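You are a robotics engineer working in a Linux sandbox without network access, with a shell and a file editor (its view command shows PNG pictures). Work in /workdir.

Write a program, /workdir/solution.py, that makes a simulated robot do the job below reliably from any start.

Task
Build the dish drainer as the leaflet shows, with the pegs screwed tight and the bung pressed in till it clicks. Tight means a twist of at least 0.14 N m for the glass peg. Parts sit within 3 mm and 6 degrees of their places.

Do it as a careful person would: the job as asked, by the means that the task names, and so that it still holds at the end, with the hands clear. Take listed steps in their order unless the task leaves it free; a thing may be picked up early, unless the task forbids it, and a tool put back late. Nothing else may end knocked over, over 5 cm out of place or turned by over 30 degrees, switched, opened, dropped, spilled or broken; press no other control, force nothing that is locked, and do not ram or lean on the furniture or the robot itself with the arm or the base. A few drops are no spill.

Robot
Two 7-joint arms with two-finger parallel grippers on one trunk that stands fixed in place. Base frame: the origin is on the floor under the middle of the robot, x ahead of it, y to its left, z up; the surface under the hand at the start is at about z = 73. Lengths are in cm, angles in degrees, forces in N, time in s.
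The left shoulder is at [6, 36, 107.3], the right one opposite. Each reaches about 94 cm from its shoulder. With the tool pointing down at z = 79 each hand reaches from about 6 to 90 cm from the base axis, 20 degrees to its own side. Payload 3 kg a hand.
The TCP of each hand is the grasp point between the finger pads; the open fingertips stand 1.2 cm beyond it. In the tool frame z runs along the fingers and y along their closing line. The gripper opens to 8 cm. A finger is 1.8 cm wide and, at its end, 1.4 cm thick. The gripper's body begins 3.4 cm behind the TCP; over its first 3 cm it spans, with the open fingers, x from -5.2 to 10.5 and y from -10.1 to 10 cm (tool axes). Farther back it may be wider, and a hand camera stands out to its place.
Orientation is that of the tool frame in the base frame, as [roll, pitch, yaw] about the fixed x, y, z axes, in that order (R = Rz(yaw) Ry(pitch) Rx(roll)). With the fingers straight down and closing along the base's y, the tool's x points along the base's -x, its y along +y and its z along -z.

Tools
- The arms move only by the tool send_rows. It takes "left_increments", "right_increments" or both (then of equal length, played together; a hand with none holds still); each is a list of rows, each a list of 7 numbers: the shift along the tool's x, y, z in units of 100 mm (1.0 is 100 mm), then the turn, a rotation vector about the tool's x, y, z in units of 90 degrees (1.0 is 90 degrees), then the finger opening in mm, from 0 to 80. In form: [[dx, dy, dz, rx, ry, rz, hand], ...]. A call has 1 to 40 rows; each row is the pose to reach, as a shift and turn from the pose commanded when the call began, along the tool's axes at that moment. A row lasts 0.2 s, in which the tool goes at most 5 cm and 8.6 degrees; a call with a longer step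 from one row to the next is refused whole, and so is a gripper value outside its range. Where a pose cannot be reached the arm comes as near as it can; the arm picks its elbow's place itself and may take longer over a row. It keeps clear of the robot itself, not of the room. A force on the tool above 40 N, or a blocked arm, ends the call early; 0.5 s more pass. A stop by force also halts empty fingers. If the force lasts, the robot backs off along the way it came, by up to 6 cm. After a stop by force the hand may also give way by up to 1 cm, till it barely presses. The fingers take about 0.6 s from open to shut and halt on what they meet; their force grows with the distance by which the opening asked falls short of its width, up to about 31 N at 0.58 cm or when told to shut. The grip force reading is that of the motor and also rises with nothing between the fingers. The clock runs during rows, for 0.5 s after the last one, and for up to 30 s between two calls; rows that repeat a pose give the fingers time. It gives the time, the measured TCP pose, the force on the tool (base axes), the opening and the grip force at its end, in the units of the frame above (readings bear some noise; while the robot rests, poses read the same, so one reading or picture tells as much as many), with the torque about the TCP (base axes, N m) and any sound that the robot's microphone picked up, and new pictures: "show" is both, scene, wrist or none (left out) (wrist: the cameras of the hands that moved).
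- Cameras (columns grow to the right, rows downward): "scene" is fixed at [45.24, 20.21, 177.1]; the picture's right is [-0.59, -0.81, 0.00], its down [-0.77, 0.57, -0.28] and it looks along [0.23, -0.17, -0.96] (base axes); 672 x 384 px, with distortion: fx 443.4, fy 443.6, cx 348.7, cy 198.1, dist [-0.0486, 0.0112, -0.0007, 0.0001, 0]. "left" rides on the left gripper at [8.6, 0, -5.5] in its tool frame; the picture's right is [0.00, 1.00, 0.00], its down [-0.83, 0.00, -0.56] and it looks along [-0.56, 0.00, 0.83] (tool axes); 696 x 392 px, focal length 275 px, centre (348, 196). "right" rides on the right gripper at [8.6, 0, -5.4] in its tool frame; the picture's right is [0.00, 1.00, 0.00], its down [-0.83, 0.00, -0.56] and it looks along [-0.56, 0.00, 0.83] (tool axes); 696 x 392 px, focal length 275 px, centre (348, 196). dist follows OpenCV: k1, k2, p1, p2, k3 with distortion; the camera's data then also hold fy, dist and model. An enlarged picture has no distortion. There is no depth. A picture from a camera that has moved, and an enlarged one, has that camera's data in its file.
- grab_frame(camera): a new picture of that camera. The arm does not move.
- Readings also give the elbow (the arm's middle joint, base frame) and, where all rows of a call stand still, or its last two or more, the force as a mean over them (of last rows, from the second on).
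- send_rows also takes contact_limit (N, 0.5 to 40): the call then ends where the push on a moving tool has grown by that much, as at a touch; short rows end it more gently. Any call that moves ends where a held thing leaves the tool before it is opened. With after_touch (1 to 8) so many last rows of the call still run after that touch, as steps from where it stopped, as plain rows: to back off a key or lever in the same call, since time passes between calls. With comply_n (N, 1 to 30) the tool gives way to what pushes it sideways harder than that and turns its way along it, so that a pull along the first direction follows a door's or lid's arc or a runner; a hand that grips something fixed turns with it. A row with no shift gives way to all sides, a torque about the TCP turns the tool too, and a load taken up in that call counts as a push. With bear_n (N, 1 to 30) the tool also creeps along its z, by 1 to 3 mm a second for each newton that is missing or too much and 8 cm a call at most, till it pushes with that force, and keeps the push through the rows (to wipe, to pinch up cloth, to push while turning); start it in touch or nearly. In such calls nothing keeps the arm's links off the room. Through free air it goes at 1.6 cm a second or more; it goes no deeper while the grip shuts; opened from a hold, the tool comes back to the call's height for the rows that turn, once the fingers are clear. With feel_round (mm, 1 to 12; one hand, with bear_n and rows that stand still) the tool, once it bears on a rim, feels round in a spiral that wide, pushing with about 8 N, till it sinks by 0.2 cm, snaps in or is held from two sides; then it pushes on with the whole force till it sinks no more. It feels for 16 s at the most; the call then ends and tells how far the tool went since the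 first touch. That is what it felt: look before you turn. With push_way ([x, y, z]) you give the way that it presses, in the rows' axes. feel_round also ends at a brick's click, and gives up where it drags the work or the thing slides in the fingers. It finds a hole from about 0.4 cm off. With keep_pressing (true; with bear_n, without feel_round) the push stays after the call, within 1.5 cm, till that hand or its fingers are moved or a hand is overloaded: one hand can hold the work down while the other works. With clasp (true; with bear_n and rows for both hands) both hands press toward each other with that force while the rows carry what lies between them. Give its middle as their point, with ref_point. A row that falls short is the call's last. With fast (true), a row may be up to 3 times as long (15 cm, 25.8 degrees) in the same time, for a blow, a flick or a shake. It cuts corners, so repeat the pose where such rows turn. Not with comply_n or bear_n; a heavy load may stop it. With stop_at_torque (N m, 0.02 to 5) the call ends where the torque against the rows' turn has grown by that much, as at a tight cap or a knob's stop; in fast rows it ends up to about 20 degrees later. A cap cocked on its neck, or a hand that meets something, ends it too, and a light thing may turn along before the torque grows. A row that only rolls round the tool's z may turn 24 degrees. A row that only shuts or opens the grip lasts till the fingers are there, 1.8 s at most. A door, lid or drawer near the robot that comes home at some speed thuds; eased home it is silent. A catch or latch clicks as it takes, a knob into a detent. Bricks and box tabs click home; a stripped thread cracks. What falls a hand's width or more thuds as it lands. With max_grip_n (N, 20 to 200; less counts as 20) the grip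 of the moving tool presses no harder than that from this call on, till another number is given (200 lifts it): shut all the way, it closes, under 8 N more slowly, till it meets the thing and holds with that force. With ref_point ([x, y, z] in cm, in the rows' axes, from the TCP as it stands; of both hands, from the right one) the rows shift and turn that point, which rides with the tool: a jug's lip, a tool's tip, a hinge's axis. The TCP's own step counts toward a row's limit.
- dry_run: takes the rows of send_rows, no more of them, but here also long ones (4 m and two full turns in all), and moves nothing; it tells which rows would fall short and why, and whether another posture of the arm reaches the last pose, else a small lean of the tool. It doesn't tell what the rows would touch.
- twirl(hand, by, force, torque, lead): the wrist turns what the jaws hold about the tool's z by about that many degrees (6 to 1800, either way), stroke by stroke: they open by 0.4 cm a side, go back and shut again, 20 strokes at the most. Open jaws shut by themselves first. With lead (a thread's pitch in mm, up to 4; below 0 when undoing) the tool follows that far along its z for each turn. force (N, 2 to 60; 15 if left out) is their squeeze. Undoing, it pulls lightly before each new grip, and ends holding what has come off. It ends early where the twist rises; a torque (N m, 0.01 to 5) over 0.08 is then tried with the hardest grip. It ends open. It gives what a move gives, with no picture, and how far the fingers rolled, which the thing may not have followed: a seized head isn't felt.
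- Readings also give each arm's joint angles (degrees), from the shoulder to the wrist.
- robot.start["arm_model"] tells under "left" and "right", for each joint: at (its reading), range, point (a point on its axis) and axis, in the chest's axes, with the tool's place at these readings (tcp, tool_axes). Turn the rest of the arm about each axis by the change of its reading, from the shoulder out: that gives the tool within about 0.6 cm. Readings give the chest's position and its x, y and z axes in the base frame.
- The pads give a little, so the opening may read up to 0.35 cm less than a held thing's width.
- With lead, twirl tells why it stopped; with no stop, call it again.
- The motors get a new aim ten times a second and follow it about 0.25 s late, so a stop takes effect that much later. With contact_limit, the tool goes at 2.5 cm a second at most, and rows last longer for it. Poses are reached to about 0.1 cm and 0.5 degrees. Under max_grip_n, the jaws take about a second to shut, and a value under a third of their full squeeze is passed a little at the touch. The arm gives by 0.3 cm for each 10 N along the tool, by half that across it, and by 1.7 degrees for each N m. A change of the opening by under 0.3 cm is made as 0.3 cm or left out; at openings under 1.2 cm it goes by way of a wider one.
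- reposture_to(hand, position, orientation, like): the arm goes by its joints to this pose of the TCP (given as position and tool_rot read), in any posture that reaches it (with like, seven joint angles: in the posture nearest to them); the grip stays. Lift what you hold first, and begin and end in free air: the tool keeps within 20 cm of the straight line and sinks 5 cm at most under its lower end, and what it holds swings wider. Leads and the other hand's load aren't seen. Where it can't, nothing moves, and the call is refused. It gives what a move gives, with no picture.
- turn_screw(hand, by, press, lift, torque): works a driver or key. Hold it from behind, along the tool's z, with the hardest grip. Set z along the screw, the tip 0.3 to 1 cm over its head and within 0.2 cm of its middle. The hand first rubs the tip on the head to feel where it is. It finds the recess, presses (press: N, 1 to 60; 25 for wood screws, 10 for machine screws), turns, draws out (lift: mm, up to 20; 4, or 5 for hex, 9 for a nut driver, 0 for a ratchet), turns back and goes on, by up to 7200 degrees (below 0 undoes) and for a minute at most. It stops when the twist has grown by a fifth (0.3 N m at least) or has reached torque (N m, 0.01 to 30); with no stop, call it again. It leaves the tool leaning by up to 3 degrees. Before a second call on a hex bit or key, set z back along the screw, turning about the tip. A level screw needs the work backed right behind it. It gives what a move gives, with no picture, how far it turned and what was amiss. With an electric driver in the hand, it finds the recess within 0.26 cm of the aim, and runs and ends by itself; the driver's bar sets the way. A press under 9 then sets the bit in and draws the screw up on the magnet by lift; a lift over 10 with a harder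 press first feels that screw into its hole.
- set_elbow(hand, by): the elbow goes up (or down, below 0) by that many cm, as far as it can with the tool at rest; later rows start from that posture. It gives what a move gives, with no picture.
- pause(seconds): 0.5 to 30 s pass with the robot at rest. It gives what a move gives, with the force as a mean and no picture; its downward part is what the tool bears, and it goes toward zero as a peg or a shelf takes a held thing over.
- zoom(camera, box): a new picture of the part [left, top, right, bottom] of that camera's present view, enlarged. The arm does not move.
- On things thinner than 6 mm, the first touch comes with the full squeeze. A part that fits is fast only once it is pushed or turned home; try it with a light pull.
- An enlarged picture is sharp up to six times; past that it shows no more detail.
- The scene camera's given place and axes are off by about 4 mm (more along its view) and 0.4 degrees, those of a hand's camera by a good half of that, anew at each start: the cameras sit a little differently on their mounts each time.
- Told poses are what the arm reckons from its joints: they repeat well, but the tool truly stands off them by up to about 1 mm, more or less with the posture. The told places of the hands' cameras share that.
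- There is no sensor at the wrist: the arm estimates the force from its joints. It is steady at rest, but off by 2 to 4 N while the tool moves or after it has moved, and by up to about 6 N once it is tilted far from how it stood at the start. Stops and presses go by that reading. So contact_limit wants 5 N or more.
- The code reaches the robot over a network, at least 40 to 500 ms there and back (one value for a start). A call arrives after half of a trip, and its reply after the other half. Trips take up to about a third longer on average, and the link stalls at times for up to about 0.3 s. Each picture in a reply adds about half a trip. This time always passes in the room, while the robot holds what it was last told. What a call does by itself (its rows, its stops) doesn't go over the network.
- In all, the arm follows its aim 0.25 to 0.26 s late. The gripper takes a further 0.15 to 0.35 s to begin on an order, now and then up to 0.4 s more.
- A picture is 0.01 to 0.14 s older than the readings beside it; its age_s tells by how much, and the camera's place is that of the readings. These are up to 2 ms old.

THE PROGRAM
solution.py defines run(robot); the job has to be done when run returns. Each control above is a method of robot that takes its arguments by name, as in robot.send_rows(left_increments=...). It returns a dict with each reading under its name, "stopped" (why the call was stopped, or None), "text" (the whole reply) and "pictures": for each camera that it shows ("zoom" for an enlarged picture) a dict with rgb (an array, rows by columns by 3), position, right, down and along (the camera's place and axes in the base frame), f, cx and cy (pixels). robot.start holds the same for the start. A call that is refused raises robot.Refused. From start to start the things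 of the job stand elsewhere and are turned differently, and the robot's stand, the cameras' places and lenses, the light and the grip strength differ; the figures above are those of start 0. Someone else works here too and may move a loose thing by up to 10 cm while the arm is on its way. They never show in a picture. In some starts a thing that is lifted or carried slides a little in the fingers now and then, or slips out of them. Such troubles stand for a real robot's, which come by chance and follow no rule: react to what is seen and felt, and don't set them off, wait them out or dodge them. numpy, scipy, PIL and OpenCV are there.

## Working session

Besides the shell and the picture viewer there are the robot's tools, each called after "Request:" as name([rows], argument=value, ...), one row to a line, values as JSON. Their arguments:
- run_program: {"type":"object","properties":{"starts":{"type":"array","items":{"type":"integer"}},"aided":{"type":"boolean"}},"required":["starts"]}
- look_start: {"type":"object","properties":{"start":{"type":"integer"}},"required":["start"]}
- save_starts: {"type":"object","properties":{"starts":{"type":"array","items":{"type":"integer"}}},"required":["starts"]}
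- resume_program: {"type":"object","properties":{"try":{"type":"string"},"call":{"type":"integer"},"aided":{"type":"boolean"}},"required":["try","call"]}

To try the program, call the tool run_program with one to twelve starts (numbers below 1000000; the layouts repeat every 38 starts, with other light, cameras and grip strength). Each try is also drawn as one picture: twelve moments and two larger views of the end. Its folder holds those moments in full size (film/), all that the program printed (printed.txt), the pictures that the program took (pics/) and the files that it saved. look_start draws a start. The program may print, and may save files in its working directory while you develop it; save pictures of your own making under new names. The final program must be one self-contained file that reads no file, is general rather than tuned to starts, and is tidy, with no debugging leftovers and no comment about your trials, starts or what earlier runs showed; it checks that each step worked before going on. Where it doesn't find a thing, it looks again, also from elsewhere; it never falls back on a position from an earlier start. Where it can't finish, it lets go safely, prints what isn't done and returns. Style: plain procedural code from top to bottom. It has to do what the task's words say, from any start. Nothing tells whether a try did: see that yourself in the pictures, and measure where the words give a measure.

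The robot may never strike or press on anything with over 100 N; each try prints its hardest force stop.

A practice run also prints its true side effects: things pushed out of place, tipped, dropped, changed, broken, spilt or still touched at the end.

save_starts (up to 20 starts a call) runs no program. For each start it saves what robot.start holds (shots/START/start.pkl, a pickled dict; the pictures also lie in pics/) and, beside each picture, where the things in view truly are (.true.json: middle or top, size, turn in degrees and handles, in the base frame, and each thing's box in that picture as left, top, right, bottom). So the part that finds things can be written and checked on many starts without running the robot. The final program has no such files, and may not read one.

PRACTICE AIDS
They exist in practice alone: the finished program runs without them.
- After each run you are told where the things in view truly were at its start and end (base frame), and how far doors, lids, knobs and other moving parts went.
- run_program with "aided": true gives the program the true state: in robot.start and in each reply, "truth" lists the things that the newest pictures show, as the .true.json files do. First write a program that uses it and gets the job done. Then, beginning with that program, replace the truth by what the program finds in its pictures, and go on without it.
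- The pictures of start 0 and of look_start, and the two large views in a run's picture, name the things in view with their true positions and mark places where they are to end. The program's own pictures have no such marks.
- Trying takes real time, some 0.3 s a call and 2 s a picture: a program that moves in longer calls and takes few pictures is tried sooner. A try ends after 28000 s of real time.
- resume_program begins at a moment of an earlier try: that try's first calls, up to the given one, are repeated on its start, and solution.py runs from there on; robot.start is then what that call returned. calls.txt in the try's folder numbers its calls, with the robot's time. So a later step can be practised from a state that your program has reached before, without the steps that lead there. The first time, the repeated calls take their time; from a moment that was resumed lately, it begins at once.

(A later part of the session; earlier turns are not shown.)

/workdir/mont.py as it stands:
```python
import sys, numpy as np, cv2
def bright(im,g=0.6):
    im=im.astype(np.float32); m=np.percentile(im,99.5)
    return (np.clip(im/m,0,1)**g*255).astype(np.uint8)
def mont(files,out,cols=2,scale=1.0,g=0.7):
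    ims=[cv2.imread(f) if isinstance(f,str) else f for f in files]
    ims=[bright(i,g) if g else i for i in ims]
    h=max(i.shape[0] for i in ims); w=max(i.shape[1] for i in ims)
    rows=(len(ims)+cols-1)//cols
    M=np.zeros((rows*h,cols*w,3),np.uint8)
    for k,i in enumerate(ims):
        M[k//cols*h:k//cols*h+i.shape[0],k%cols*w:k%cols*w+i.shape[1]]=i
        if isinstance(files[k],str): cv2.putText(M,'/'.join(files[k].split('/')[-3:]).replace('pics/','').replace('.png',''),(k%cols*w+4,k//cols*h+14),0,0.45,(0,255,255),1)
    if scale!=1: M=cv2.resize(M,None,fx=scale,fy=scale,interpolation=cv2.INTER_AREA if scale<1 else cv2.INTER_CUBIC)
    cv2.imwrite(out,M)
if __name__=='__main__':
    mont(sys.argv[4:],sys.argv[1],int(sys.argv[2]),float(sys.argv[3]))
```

View /workdir/v/a.png

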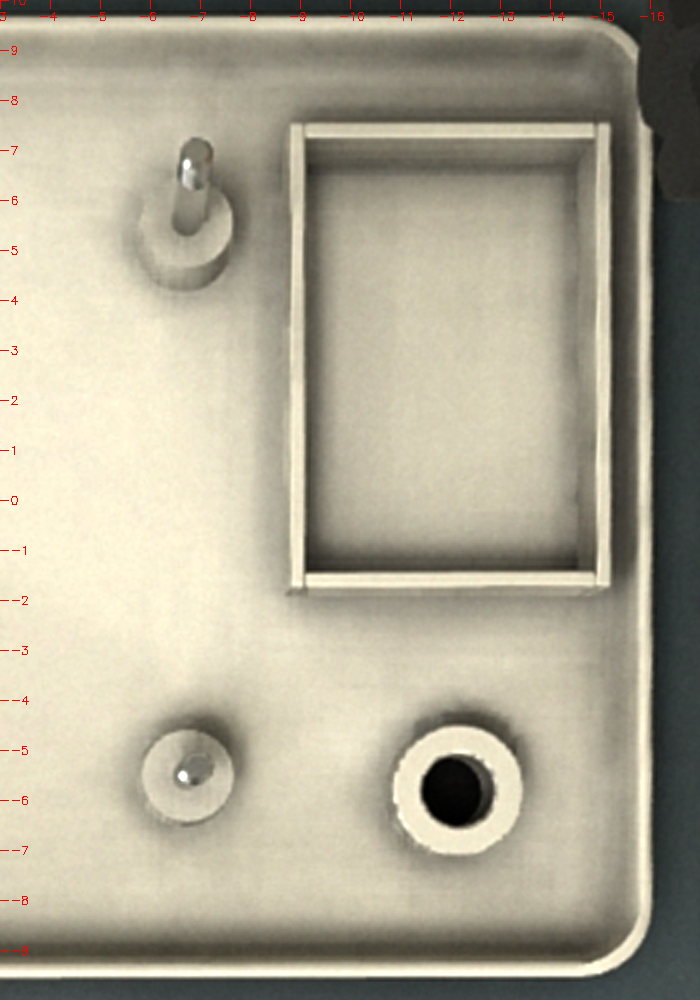

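```bash
cd /workdir
cat > lib1.py <<'EOF'
import numpy as np
from scipy.spatial.transform import Rotation as Rot
np.set_printoptions(precision=2,suppress=True,linewidth=200)
DOWN=np.diag([-1.,1,-1])
def rz(a): return Rot.from_euler('z',a,degrees=True).as_matrix()
def ry(a): return Rot.from_euler('y',a,degrees=True).as_matrix()
def rx(a): return Rot.from_euler('x',a,degrees=True).as_matrix()
def att(yaw=0,lean=0): return rz(yaw)@ry(-lean)@DOWN
S={}
def init(robot):
    S['robot']=robot; S['r']=robot.start; S['g']={h:(80 if robot.start[h+'_width']>7.8 else 0) for h in ('left','right')}
    S['c']={h:pose(h) for h in ('left','right')}
def pose(h):
    r=S['r']; return np.array(r[h+'_position']),Rot.from_euler('xyz',r[h+'_tool_rot'],degrees=True).as_matrix()
def show(h,r,tag=''):
    S['r']=r; p1,R1=pose(h); p,R=S['c'][h]
    print(h[0],tag,r['time_s'],p1,'e',p1-p,Rot.from_matrix(R1@R.T).as_rotvec(degrees=True),'F',r[h+'_contact_force'],'T',r[h+'_torque'],'w',r[h+'_width'],r[h+'_gripper_force'],r['stopped'] or '', extra(r))
def move(h,p=None,R=None,g=None,step=4.0,turn=8.0,hold=0,tag='',**kw):
    p0,R0=S['c'][h]
    p=p0 if p is None else np.array(p,float); R=R0 if R is None else R
    if g is not None: S['g'][h]=g
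    d=R0.T@(p-p0); w=Rot.from_matrix(R0.T@R).as_rotvec(degrees=True)
    n=int(max(1,np.ceil(np.linalg.norm(d)/step),np.ceil(np.linalg.norm(w)/turn)))
    rows=[list(d*k/n/10)+list(w*k/n/90)+[S['g'][h]] for k in range(1,n+1)]
    rows+=[rows[-1]]*hold
    r=S['robot'].send_rows(**{h+'_increments':rows},**kw); S['c'][h]=(p,R)
    show(h,r,tag)
    if r['stopped'] or 'bear_n' in kw or 'comply_n' in kw: S['c'][h]=pose(h)
    return r
def rel(h,d,**kw): return move(h,S['c'][h][0]+d,**kw)
def extra(r):
    return ' | '.join(l for l in r['text'].split('\n') if not l.startswith(('left_','right_','chest','time_s')) and 'joints allow' not in l)
def proj(pic,P):
    d=np.array(P)-pic['position']; z=d@pic['along']
    return pic['cx']+pic['f']*(d@pic['right'])/z, pic['cy']+pic['f']*(d@pic['down'])/z
def campic(h):
    p,R=pose(h)
    return dict(position=p+R@[8.6,0,-5.45],right=R@[0,1,0],down=R@[-.8265,0,-.563],along=R@[-.563,0,.8265],f=275.4,cx=348,cy=196)
def zoomat(h,P,k):
    u,v=proj(campic(h),P); w=348/k; hh=196/k
    u=np.clip(u,w,696-w); v=np.clip(v,hh,392-hh)
    return S['robot'].zoom(camera=h,box=[int(u-w),int(v-hh),int(u+w),int(v+hh)])['pictures']['zoom']
def lookpose(P,R,dist):
    return np.array(P)-R@(np.array([8.6,0,-5.45])+dist*np.array([-.563,0,.8265]))
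def zoomscene(P,k):
    pic=S['robot'].start['pictures']['scene']
    u,v=proj(pic,P); w=336/k; hh=192/k
    u=np.clip(u,w,672-w); v=np.clip(v,hh,384-hh)
    return S['robot'].zoom(camera='scene',box=[int(u-w),int(v-hh),int(u+w),int(v+hh)])['pictures']['zoom']
EOF
cat > e3.py <<'EOF'
def run(robot):
    init(robot)
    B=np.array([71.5,-1.5,74])
    move('left',[50,40,100],att())
    h='right'
    for c,yaw,sx,off in [([80.1,-30.2],5,5.5,4.8),([72.5,-22.7],0,-5.5,0)]:
        R=att(yaw); p=np.r_[c,75.4]+R[:,0]*off
        move(h,p+[0,0,14],R,g=42)
        move(h,p,R,step=2,contact_limit=12)
        move(h,g=0,hold=2)
        rel(h,[0,0,14])
        robot.grab_frame(camera=h)
        R=att(90); p=B+[sx,3.6,1.4+5.0]+R[:,0]*off
        move(h,p+[0,0,9],R)
        move(h,p,R,step=2,hold=2)
        for i in range(2):
            move(h,S['c'][h][0]+(p-pose(h)[0]),hold=1,tag='corr')
        zoomat(h,pose(h)[0]+[0,-3,-1],1.5)
        for i in range(5):
            r=rel(h,[0,0,-.8],step=.3,contact_limit=10,tag='down')
            if r['stopped']: break
        move(h,g=45,hold=2)
        rel(h,[0,0,13])
    R=att(0); p=np.array([61,-35,81.2])
    move(h,p+[0,0,8],R)
    move(h,p,R,step=2)
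    move(h,g=0,hold=2)
    rel(h,[0,0,8])
    robot.grab_frame(camera=h)
    p=B+[-5.5,-6.7,4.5+.6+7.2]
    move(h,p+[0,0,4],R)
    move(h,p,R,step=2,hold=2)
    move(h,S['c'][h][0]+(p-pose(h)[0]),hold=1,tag='corr')
    zoomat(h,B+[-5.5,-6.7,5],4)
    r=rel(h,[0,0,-2],step=.2,contact_limit=6,tag='down')
    zoomat(h,B+[-5.5,-6.7,5],4)
    for i in range(3):
        r=robot.twirl(hand=h,by=720,force=15,torque=0.2,lead=1.0); show(h,r,'twirl')
        zoomat(h,B+[-5.5,-6.7,5],4)
    S['c'][h]=pose(h)
    move(h,g=45,hold=2)
    rel(h,[0,0,6])
EOF
cat lib1.py e3.py > solution.py
```

```text
(no output)
```

Request:
run_program(starts=[0])

```text
start 0: the program ran to its end; ended at 221 s after 51 calls; force stops 0; side effects: drainer peg0 is still touched; picture: runs/005_start0/film.png
truly, at the start (base frame, cm): beech rail middle [72.5, -22.7, 75.0], turned 0.0 degrees; beech rail middle [80.1, -30.2, 75.0], turned 5.0 degrees; plate hoop middle [79.5, 32.9, 78.8], turned -90.0 degrees; plate hoop middle [79.5, 29.7, 78.8], turned -90.0 degrees; plate hoop middle [79.5, 26.5, 78.8], turned -90.0 degrees; plate hoop middle [79.5, 23.3, 78.8], turned -90.0 degrees; plate hoop middle [79.5, 20.1, 78.8], turned -90.0 degrees; cutlery holder middle [61.3, 32.1, 78.5], turned -29.0 degrees; cutlery divider middle [64.2, 21.3, 79.2], turned -90.0 degrees; glass peg middle [61.0, -35.0, 78.3], turned 90.0 degrees; glass peg middle [66.8, -35.0, 78.3], turned 90.0 degrees; glass peg middle [72.6, -35.0, 78.3], turned 90.0 degrees; glass peg middle [78.4, -35.0, 78.3], turned 90.0 degrees; drain bung middle [75.4, -38.7, 75.1], turned 101.0 degrees; drainer base middle [71.5, -1.5, 76.2], turned -90.0 degrees; grey parts board middle [72.5, -1.5, 74.8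], turned -90.0 degrees
truly, at the end (base frame, cm): beech rail middle [63.5, 2.6, 75.7], turned 90.0 degrees; beech rail middle [77.0, 2.0, 76.6], turned 90.0 degrees; plate hoop middle [79.5, 32.9, 78.8], turned -90.0 degrees; plate hoop middle [79.5, 29.7, 78.8], turned -90.0 degrees; plate hoop middle [79.5, 26.5, 78.8], turned -90.0 degrees; plate hoop middle [79.5, 23.3, 78.8], turned -90.0 degrees; plate hoop middle [79.5, 20.1, 78.8], turned -90.0 degrees; cutlery holder middle [61.3, 32.1, 78.5], turned -29.0 degrees; cutlery divider middle [64.2, 21.3, 79.2], turned -90.0 degrees; glass peg middle [66.2, -6.7, 90.5], turned 88.0 degrees; glass peg middle [66.8, -35.0, 78.3], turned 90.0 degrees; glass peg middle [72.6, -35.0, 78.3], turned 90.0 degrees; glass peg middle [78.4, -35.0, 78.3], turned 90.0 degrees; drain bung middle [75.4, -38.7, 75.1], turned 101.0 degrees; drainer base middle [71.5, -1.5, 76.2], turned -90.0 degrees; grey parts board middle [72.5, -1.5, 74.8], turned -90.0 degrees
 commanded pose now lies on the row's line, as far along as the tool got stopped in row 3 (right hand): the force on the tool changed by as much as was asked; the commanded pose now lies on the row's line, as far along as the tool got
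r  53.8 [65.97  2.2  79.9 ] e [-0.08  0.05  0.02] [0. 0. 0.] F [0.9, -0.2, 0.1] T [0.14, 0.18, 0.13] w 4.49 0.0  
r  55.2 [65.97  2.09 92.81] e [-0.08 -0.06 -0.07] [0. 0. 0.] F [0.8, -0.5, -1.9] T [0.16, -0.03, -0.19] w 4.49 0.1  
r  58.2 [ 60.81 -35.04  89.12] e [-0.19 -0.04 -0.08] [ 0.2 -0.2  0. ] F [1.0, 0.3, -2.1] T [0.05, 0.15, -0.05] w 4.49 0.0  
r  59.5 [ 60.86 -35.    81.1 ] e [-0.14  0.   -0.1 ] [ 0.1 -0.1  0.1] F [1.0, 1.8, 0.5] T [-0.04, 0.08, 0.19] w 4.49 0.1  
r  61.5 [ 60.84 -35.01  81.09] e [-0.16 -0.01 -0.11] [ 0.1 -0.2 -0.2] F [0.6, 1.6, -0.1] T [-0.04, -0.04, 0.2] w 1.77 31.1  
r  62.5 [ 60.81 -35.01  89.09] e [-0.19 -0.01 -0.11] [ 0.1 -0.1 -0.2] F [0.1, 0.7, -0.1] T [0.27, 0.08, 0.02] w 1.77 30.9  
r  64.6 [65.92 -8.18 90.27] e [-0.08  0.02 -0.03] [ 0.1 -0.2 -0.3] F [2.1, -0.4, -0.8] T [0.09, 0.1, 0.01] w 1.77 30.9  
r  66.0 [66.15 -8.2  87.52] e [0.15 0.   1.22] [ 0.3 -0.8 -0.3] F [0.8, -0.8, 21.3] T [-0.05, 0.07, 0.0] w 1.77 30.4  
r corr 67.0 [66.2  -8.12 86.95] e [0.35 0.08 1.87] [ 0.6  -1.3  -0.29] F [1.3, -1.0, 31.6] T [-0.12, 0.14, 0.22] w 1.7 31.1  
r down 68.3 [66.33 -8.14 86.94] e [0.48 0.06 3.86] [ 0.6  -1.1  -0.29] F [-1.5, 0.5, 3.6] T [-0.12, -0.1, -0.12] w 1.7 30.4 stopped in row 3 (right hand): the force on the tool changed by as much as was asked; the commanded pose now lies on the row's line, as far along as the tool got stopped in row 3 (right hand): the force on the tool changed by as much as was asked; the commanded pose now lies on the row's line, as far along as the tool got
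r twirl 117.7 [66.27 -8.08 86.96] e [-0.06  0.06  0.02] [ 0.6  -0.01 -0.49] F [0.0, 0.6, -0.8] T [-0.04, 0.1, -0.05] w 2.85 0.0  fingers rolled: 720.0 | strokes: 6
r twirl 167.4 [66.1  -8.04 86.78] e [-0.23  0.1  -0.16] [ 0.6  -0.21 -0.89] F [1.5, 0.9, -2.4] T [-0.08, 0.11, -0.12] w 2.85 0.0  fingers rolled: 720.0 | strokes: 6
r twirl 217.7 [65.98 -7.95 86.61] e [-0.35  0.19 -0.33] [ 0.6  -0.21 -1.39] F [1.2, 0.3, -0.5] T [0.18, -0.03, 0.06] w 2.85 0.1  fingers rolled: 720.0 | strokes: 6
r  219.5 [65.98 -7.95 86.6 ] e [ 0.    0.   -0.01] [0. 0. 0.] F [1.2, 0.4, -0.6] T [0.17, -0.02, 0.06] w 4.55 0.1  
r  220.6 [65.94 -7.98 92.6 ] e [-0.04 -0.03 -0.01] [0. 0. 0.] F [0.4, -0.8, 0.3] T [0.27, 0.04, 0.07] w 4.55 0.1
```

```bash
cd /workdir; d=$(ls -d runs/* | tail -1); cut -c1-330 $d/printed.txt | grep -v '^. \+[0-9]'; python3 mont.py v/a.png 3 0.8 $(ls $d/pics/*.png | grep -v /000)
```

```text
r corr 19.9 [77.03 -2.66 80.39] e [ 0.04 -0.03  0.02] [-0.1 -0.1  0.1] F [0.5, -0.5, -0.7] T [0.21, 0.08, 0.12] w 2.16 31.9  
r corr 20.9 [77.01 -2.77 80.39] e [ 0.05 -0.1   0.01] [ 0.  -0.2  0.1] F [1.1, -0.1, -0.9] T [0.43, 0.13, -0.03] w 2.16 30.1  
r down 22.2 [76.99 -2.76 79.56] e [ 0.03 -0.09 -0.02] [ 0.  -0.1  0.1] F [1.6, -0.2, -0.5] T [0.17, 0.23, 0.21] w 2.16 30.9  
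r down 23.4 [77.   -2.75 79.08] e [ 0.04 -0.08  0.3 ] [-0.  -0.2  0. ] F [-0.2, -1.8, 4.0] T [0.17, 0.12, 0.18] w 2.16 30.6  
r down 24.7 [77.   -2.75 78.06] e [ 0.04 -0.08  0.08] [-0.1 -0.2  0. ] F [1.1, -1.0, -0.4] T [0.2, 0.16, 0.18] w 2.16 30.9  
r down 25.9 [77.   -2.75 77.2 ] e [ 0.04 -0.08  0.02] [ 0.  -0.1  0. ] F [2.0, -1.5, -0.3] T [-0.01, 0.17, 0.02] w 2.16 31.0  
r down 27.3 [77.02 -2.73 77.09] e [ 0.06 -0.06  0.71] [ 0.  -0.1  0. ] F [1.9, -1.6, 0.4] T [0.02, 0.24, -0.07] w 2.16 30.6 stopped in row 3 (right hand): the force on the tool changed by as much as was asked; the commanded pose now lies on the row's line, as far along as the tool got stopped in row 3 (right hand): the force on 
r corr 48.6 [66.04  2.05 80.46] e [ 0.   -0.04 -0.03] [-0.1  0.1 -0. ] F [-0.8, -0.4, 0.0] T [0.05, 0.09, -0.03] w 2.19 31.4  
r corr 49.6 [66.01  2.19 80.43] e [ 0.01  0.05 -0.  ] [-0.1  0.1  0.1] F [-0.6, -1.2, 0.1] T [0.19, -0.02, 0.17] w 2.19 31.6  
r down 50.9 [66.04  2.2  79.87] e [0.04 0.06 0.24] [ 0.  -0.1  0.1] F [0.2, -0.3, 3.7] T [-0.17, -0.05, 0.15] w 2.19 30.6  
r down 52.2 [66.05  2.15 79.88] e [0.05 0.01 1.05] [-0.1  0.1  0.1] F [0.8, -0.1, 0.1] T [0.19, 0.01, 0.1] w 2.19 31.2 stopped in row 3 (right hand): the force on the tool changed by as much as was asked; the commanded pose now lies on the row's line, as far along as the tool got stopped in row 3 (right hand): the force on the t
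r corr 67.0 [66.2  -8.12 86.95] e [0.35 0.08 1.87] [ 0.6  -1.3  -0.29] F [1.3, -1.0, 31.6] T [-0.12, 0.14, 0.22] w 1.7 31.1  
r down 68.3 [66.33 -8.14 86.94] e [0.48 0.06 3.86] [ 0.6  -1.1  -0.29] F [-1.5, 0.5, 3.6] T [-0.12, -0.1, -0.12] w 1.7 30.4 stopped in row 3 (right hand): the force on the tool changed by as much as was asked; the commanded pose now lies on the row's line, as far along as the tool got stopped in row 3 (right hand): the force on 
r twirl 117.7 [66.27 -8.08 86.96] e [-0.06  0.06  0.02] [ 0.6  -0.01 -0.49] F [0.0, 0.6, -0.8] T [-0.04, 0.1, -0.05] w 2.85 0.0  fingers rolled: 720.0 | strokes: 6
r twirl 167.4 [66.1  -8.04 86.78] e [-0.23  0.1  -0.16] [ 0.6  -0.21 -0.89] F [1.5, 0.9, -2.4] T [-0.08, 0.11, -0.12] w 2.85 0.0  fingers rolled: 720.0 | strokes: 6
r twirl 217.7 [65.98 -7.95 86.61] e [-0.35  0.19 -0.33] [ 0.6  -0.21 -1.39] F [1.2, 0.3, -0.5] T [0.18, -0.03, 0.06] w 2.85 0.1  fingers rolled: 720.0 | strokes: 6
```

View /workdir/v/a.png

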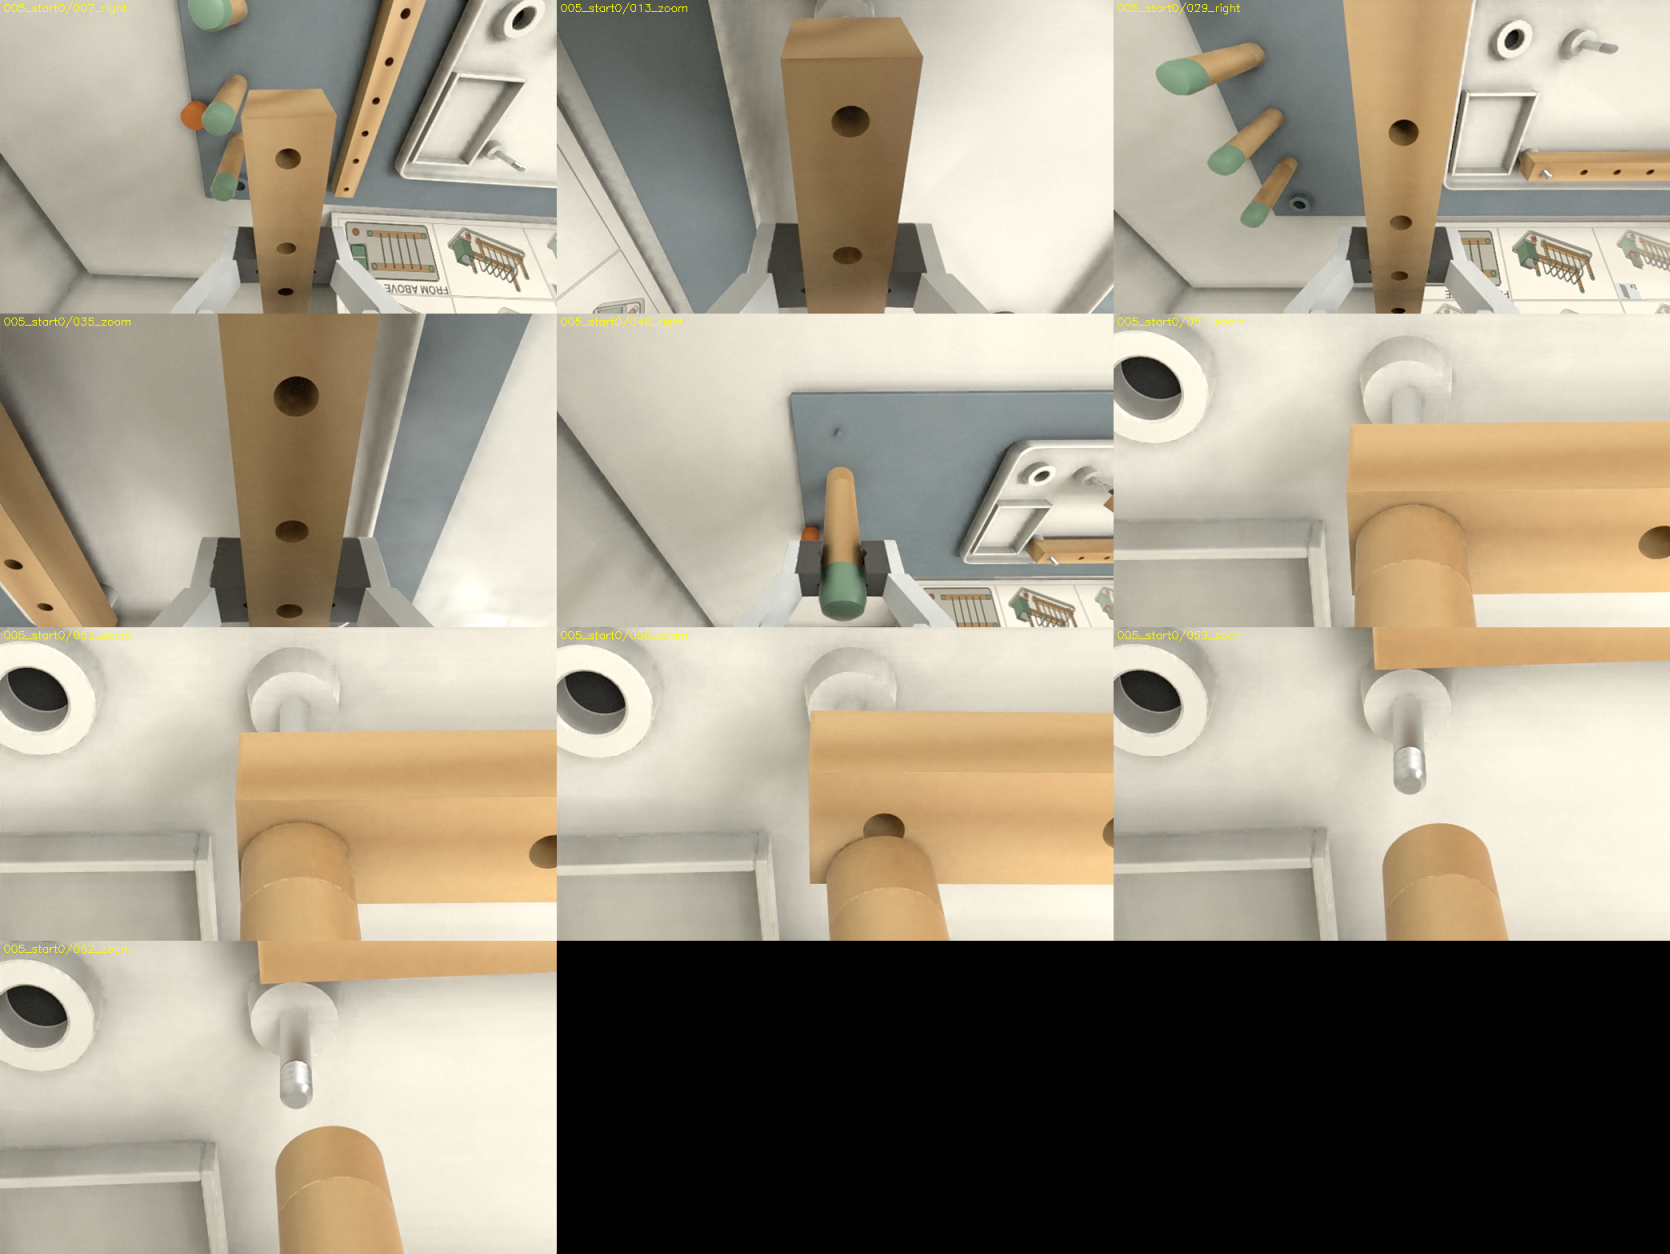

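```bash
cd /workdir
cat > e4.py <<'EOF'
import time
def run(robot):
    init(robot)
    print('wall',time.time())
    ho=[t['centre'] for t in robot.start['truth'] if 'peg' in t['name']]
    B=np.array([min(c[0] for c in ho)+10.5,ho[0][1]+33.5,74]); print('B',B)
    move('left',[50,42,100],att(),step=10,turn=20,fast=True)
    for h,s in (('right',-1),('left',1)):
        for yaw,lean,dy,d in [(0,0,4,27),(35,-10,6,27),(-25,8,8,24)]:
            R=att(-s*yaw,lean); P=B+[0,s*dy,1.6]
            move(h,lookpose(P,R,d),R,step=10,turn=20,fast=True,hold=1)
            zoomat(h,P,1.3)
            if yaw==0:
                robot.zoom(camera=h,box=[150,235,330,345])
                robot.zoom(camera=h,box=[366,235,546,345])
        move(h,g=40,hold=1)
        robot.zoom(camera=h,box=[218,220,478,366])
        if h=='right': move(h,B+[-10.5,-33.5,18],att(),step=10,turn=20,fast=True)
    h='right'
    for k,z in enumerate([7.2,6.0]):
        p=B+[-10.5+5.8*k,-33.5,z]
        move(h,p+[0,0,6],g=36)
        move(h,p,step=3)
        move(h,g=0,hold=1)
        rel(h,[0,0,.3])
        zoomat(h,p-[0,0,3],2)
        move(h,g=36,hold=1)
        zoomat(h,p-[0,0,3],2)
        move(h,p+[0,0,6])
    print('wall',time.time())
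EOF
cat lib1.py e4.py > solution.py
```

```text
(no output)
```

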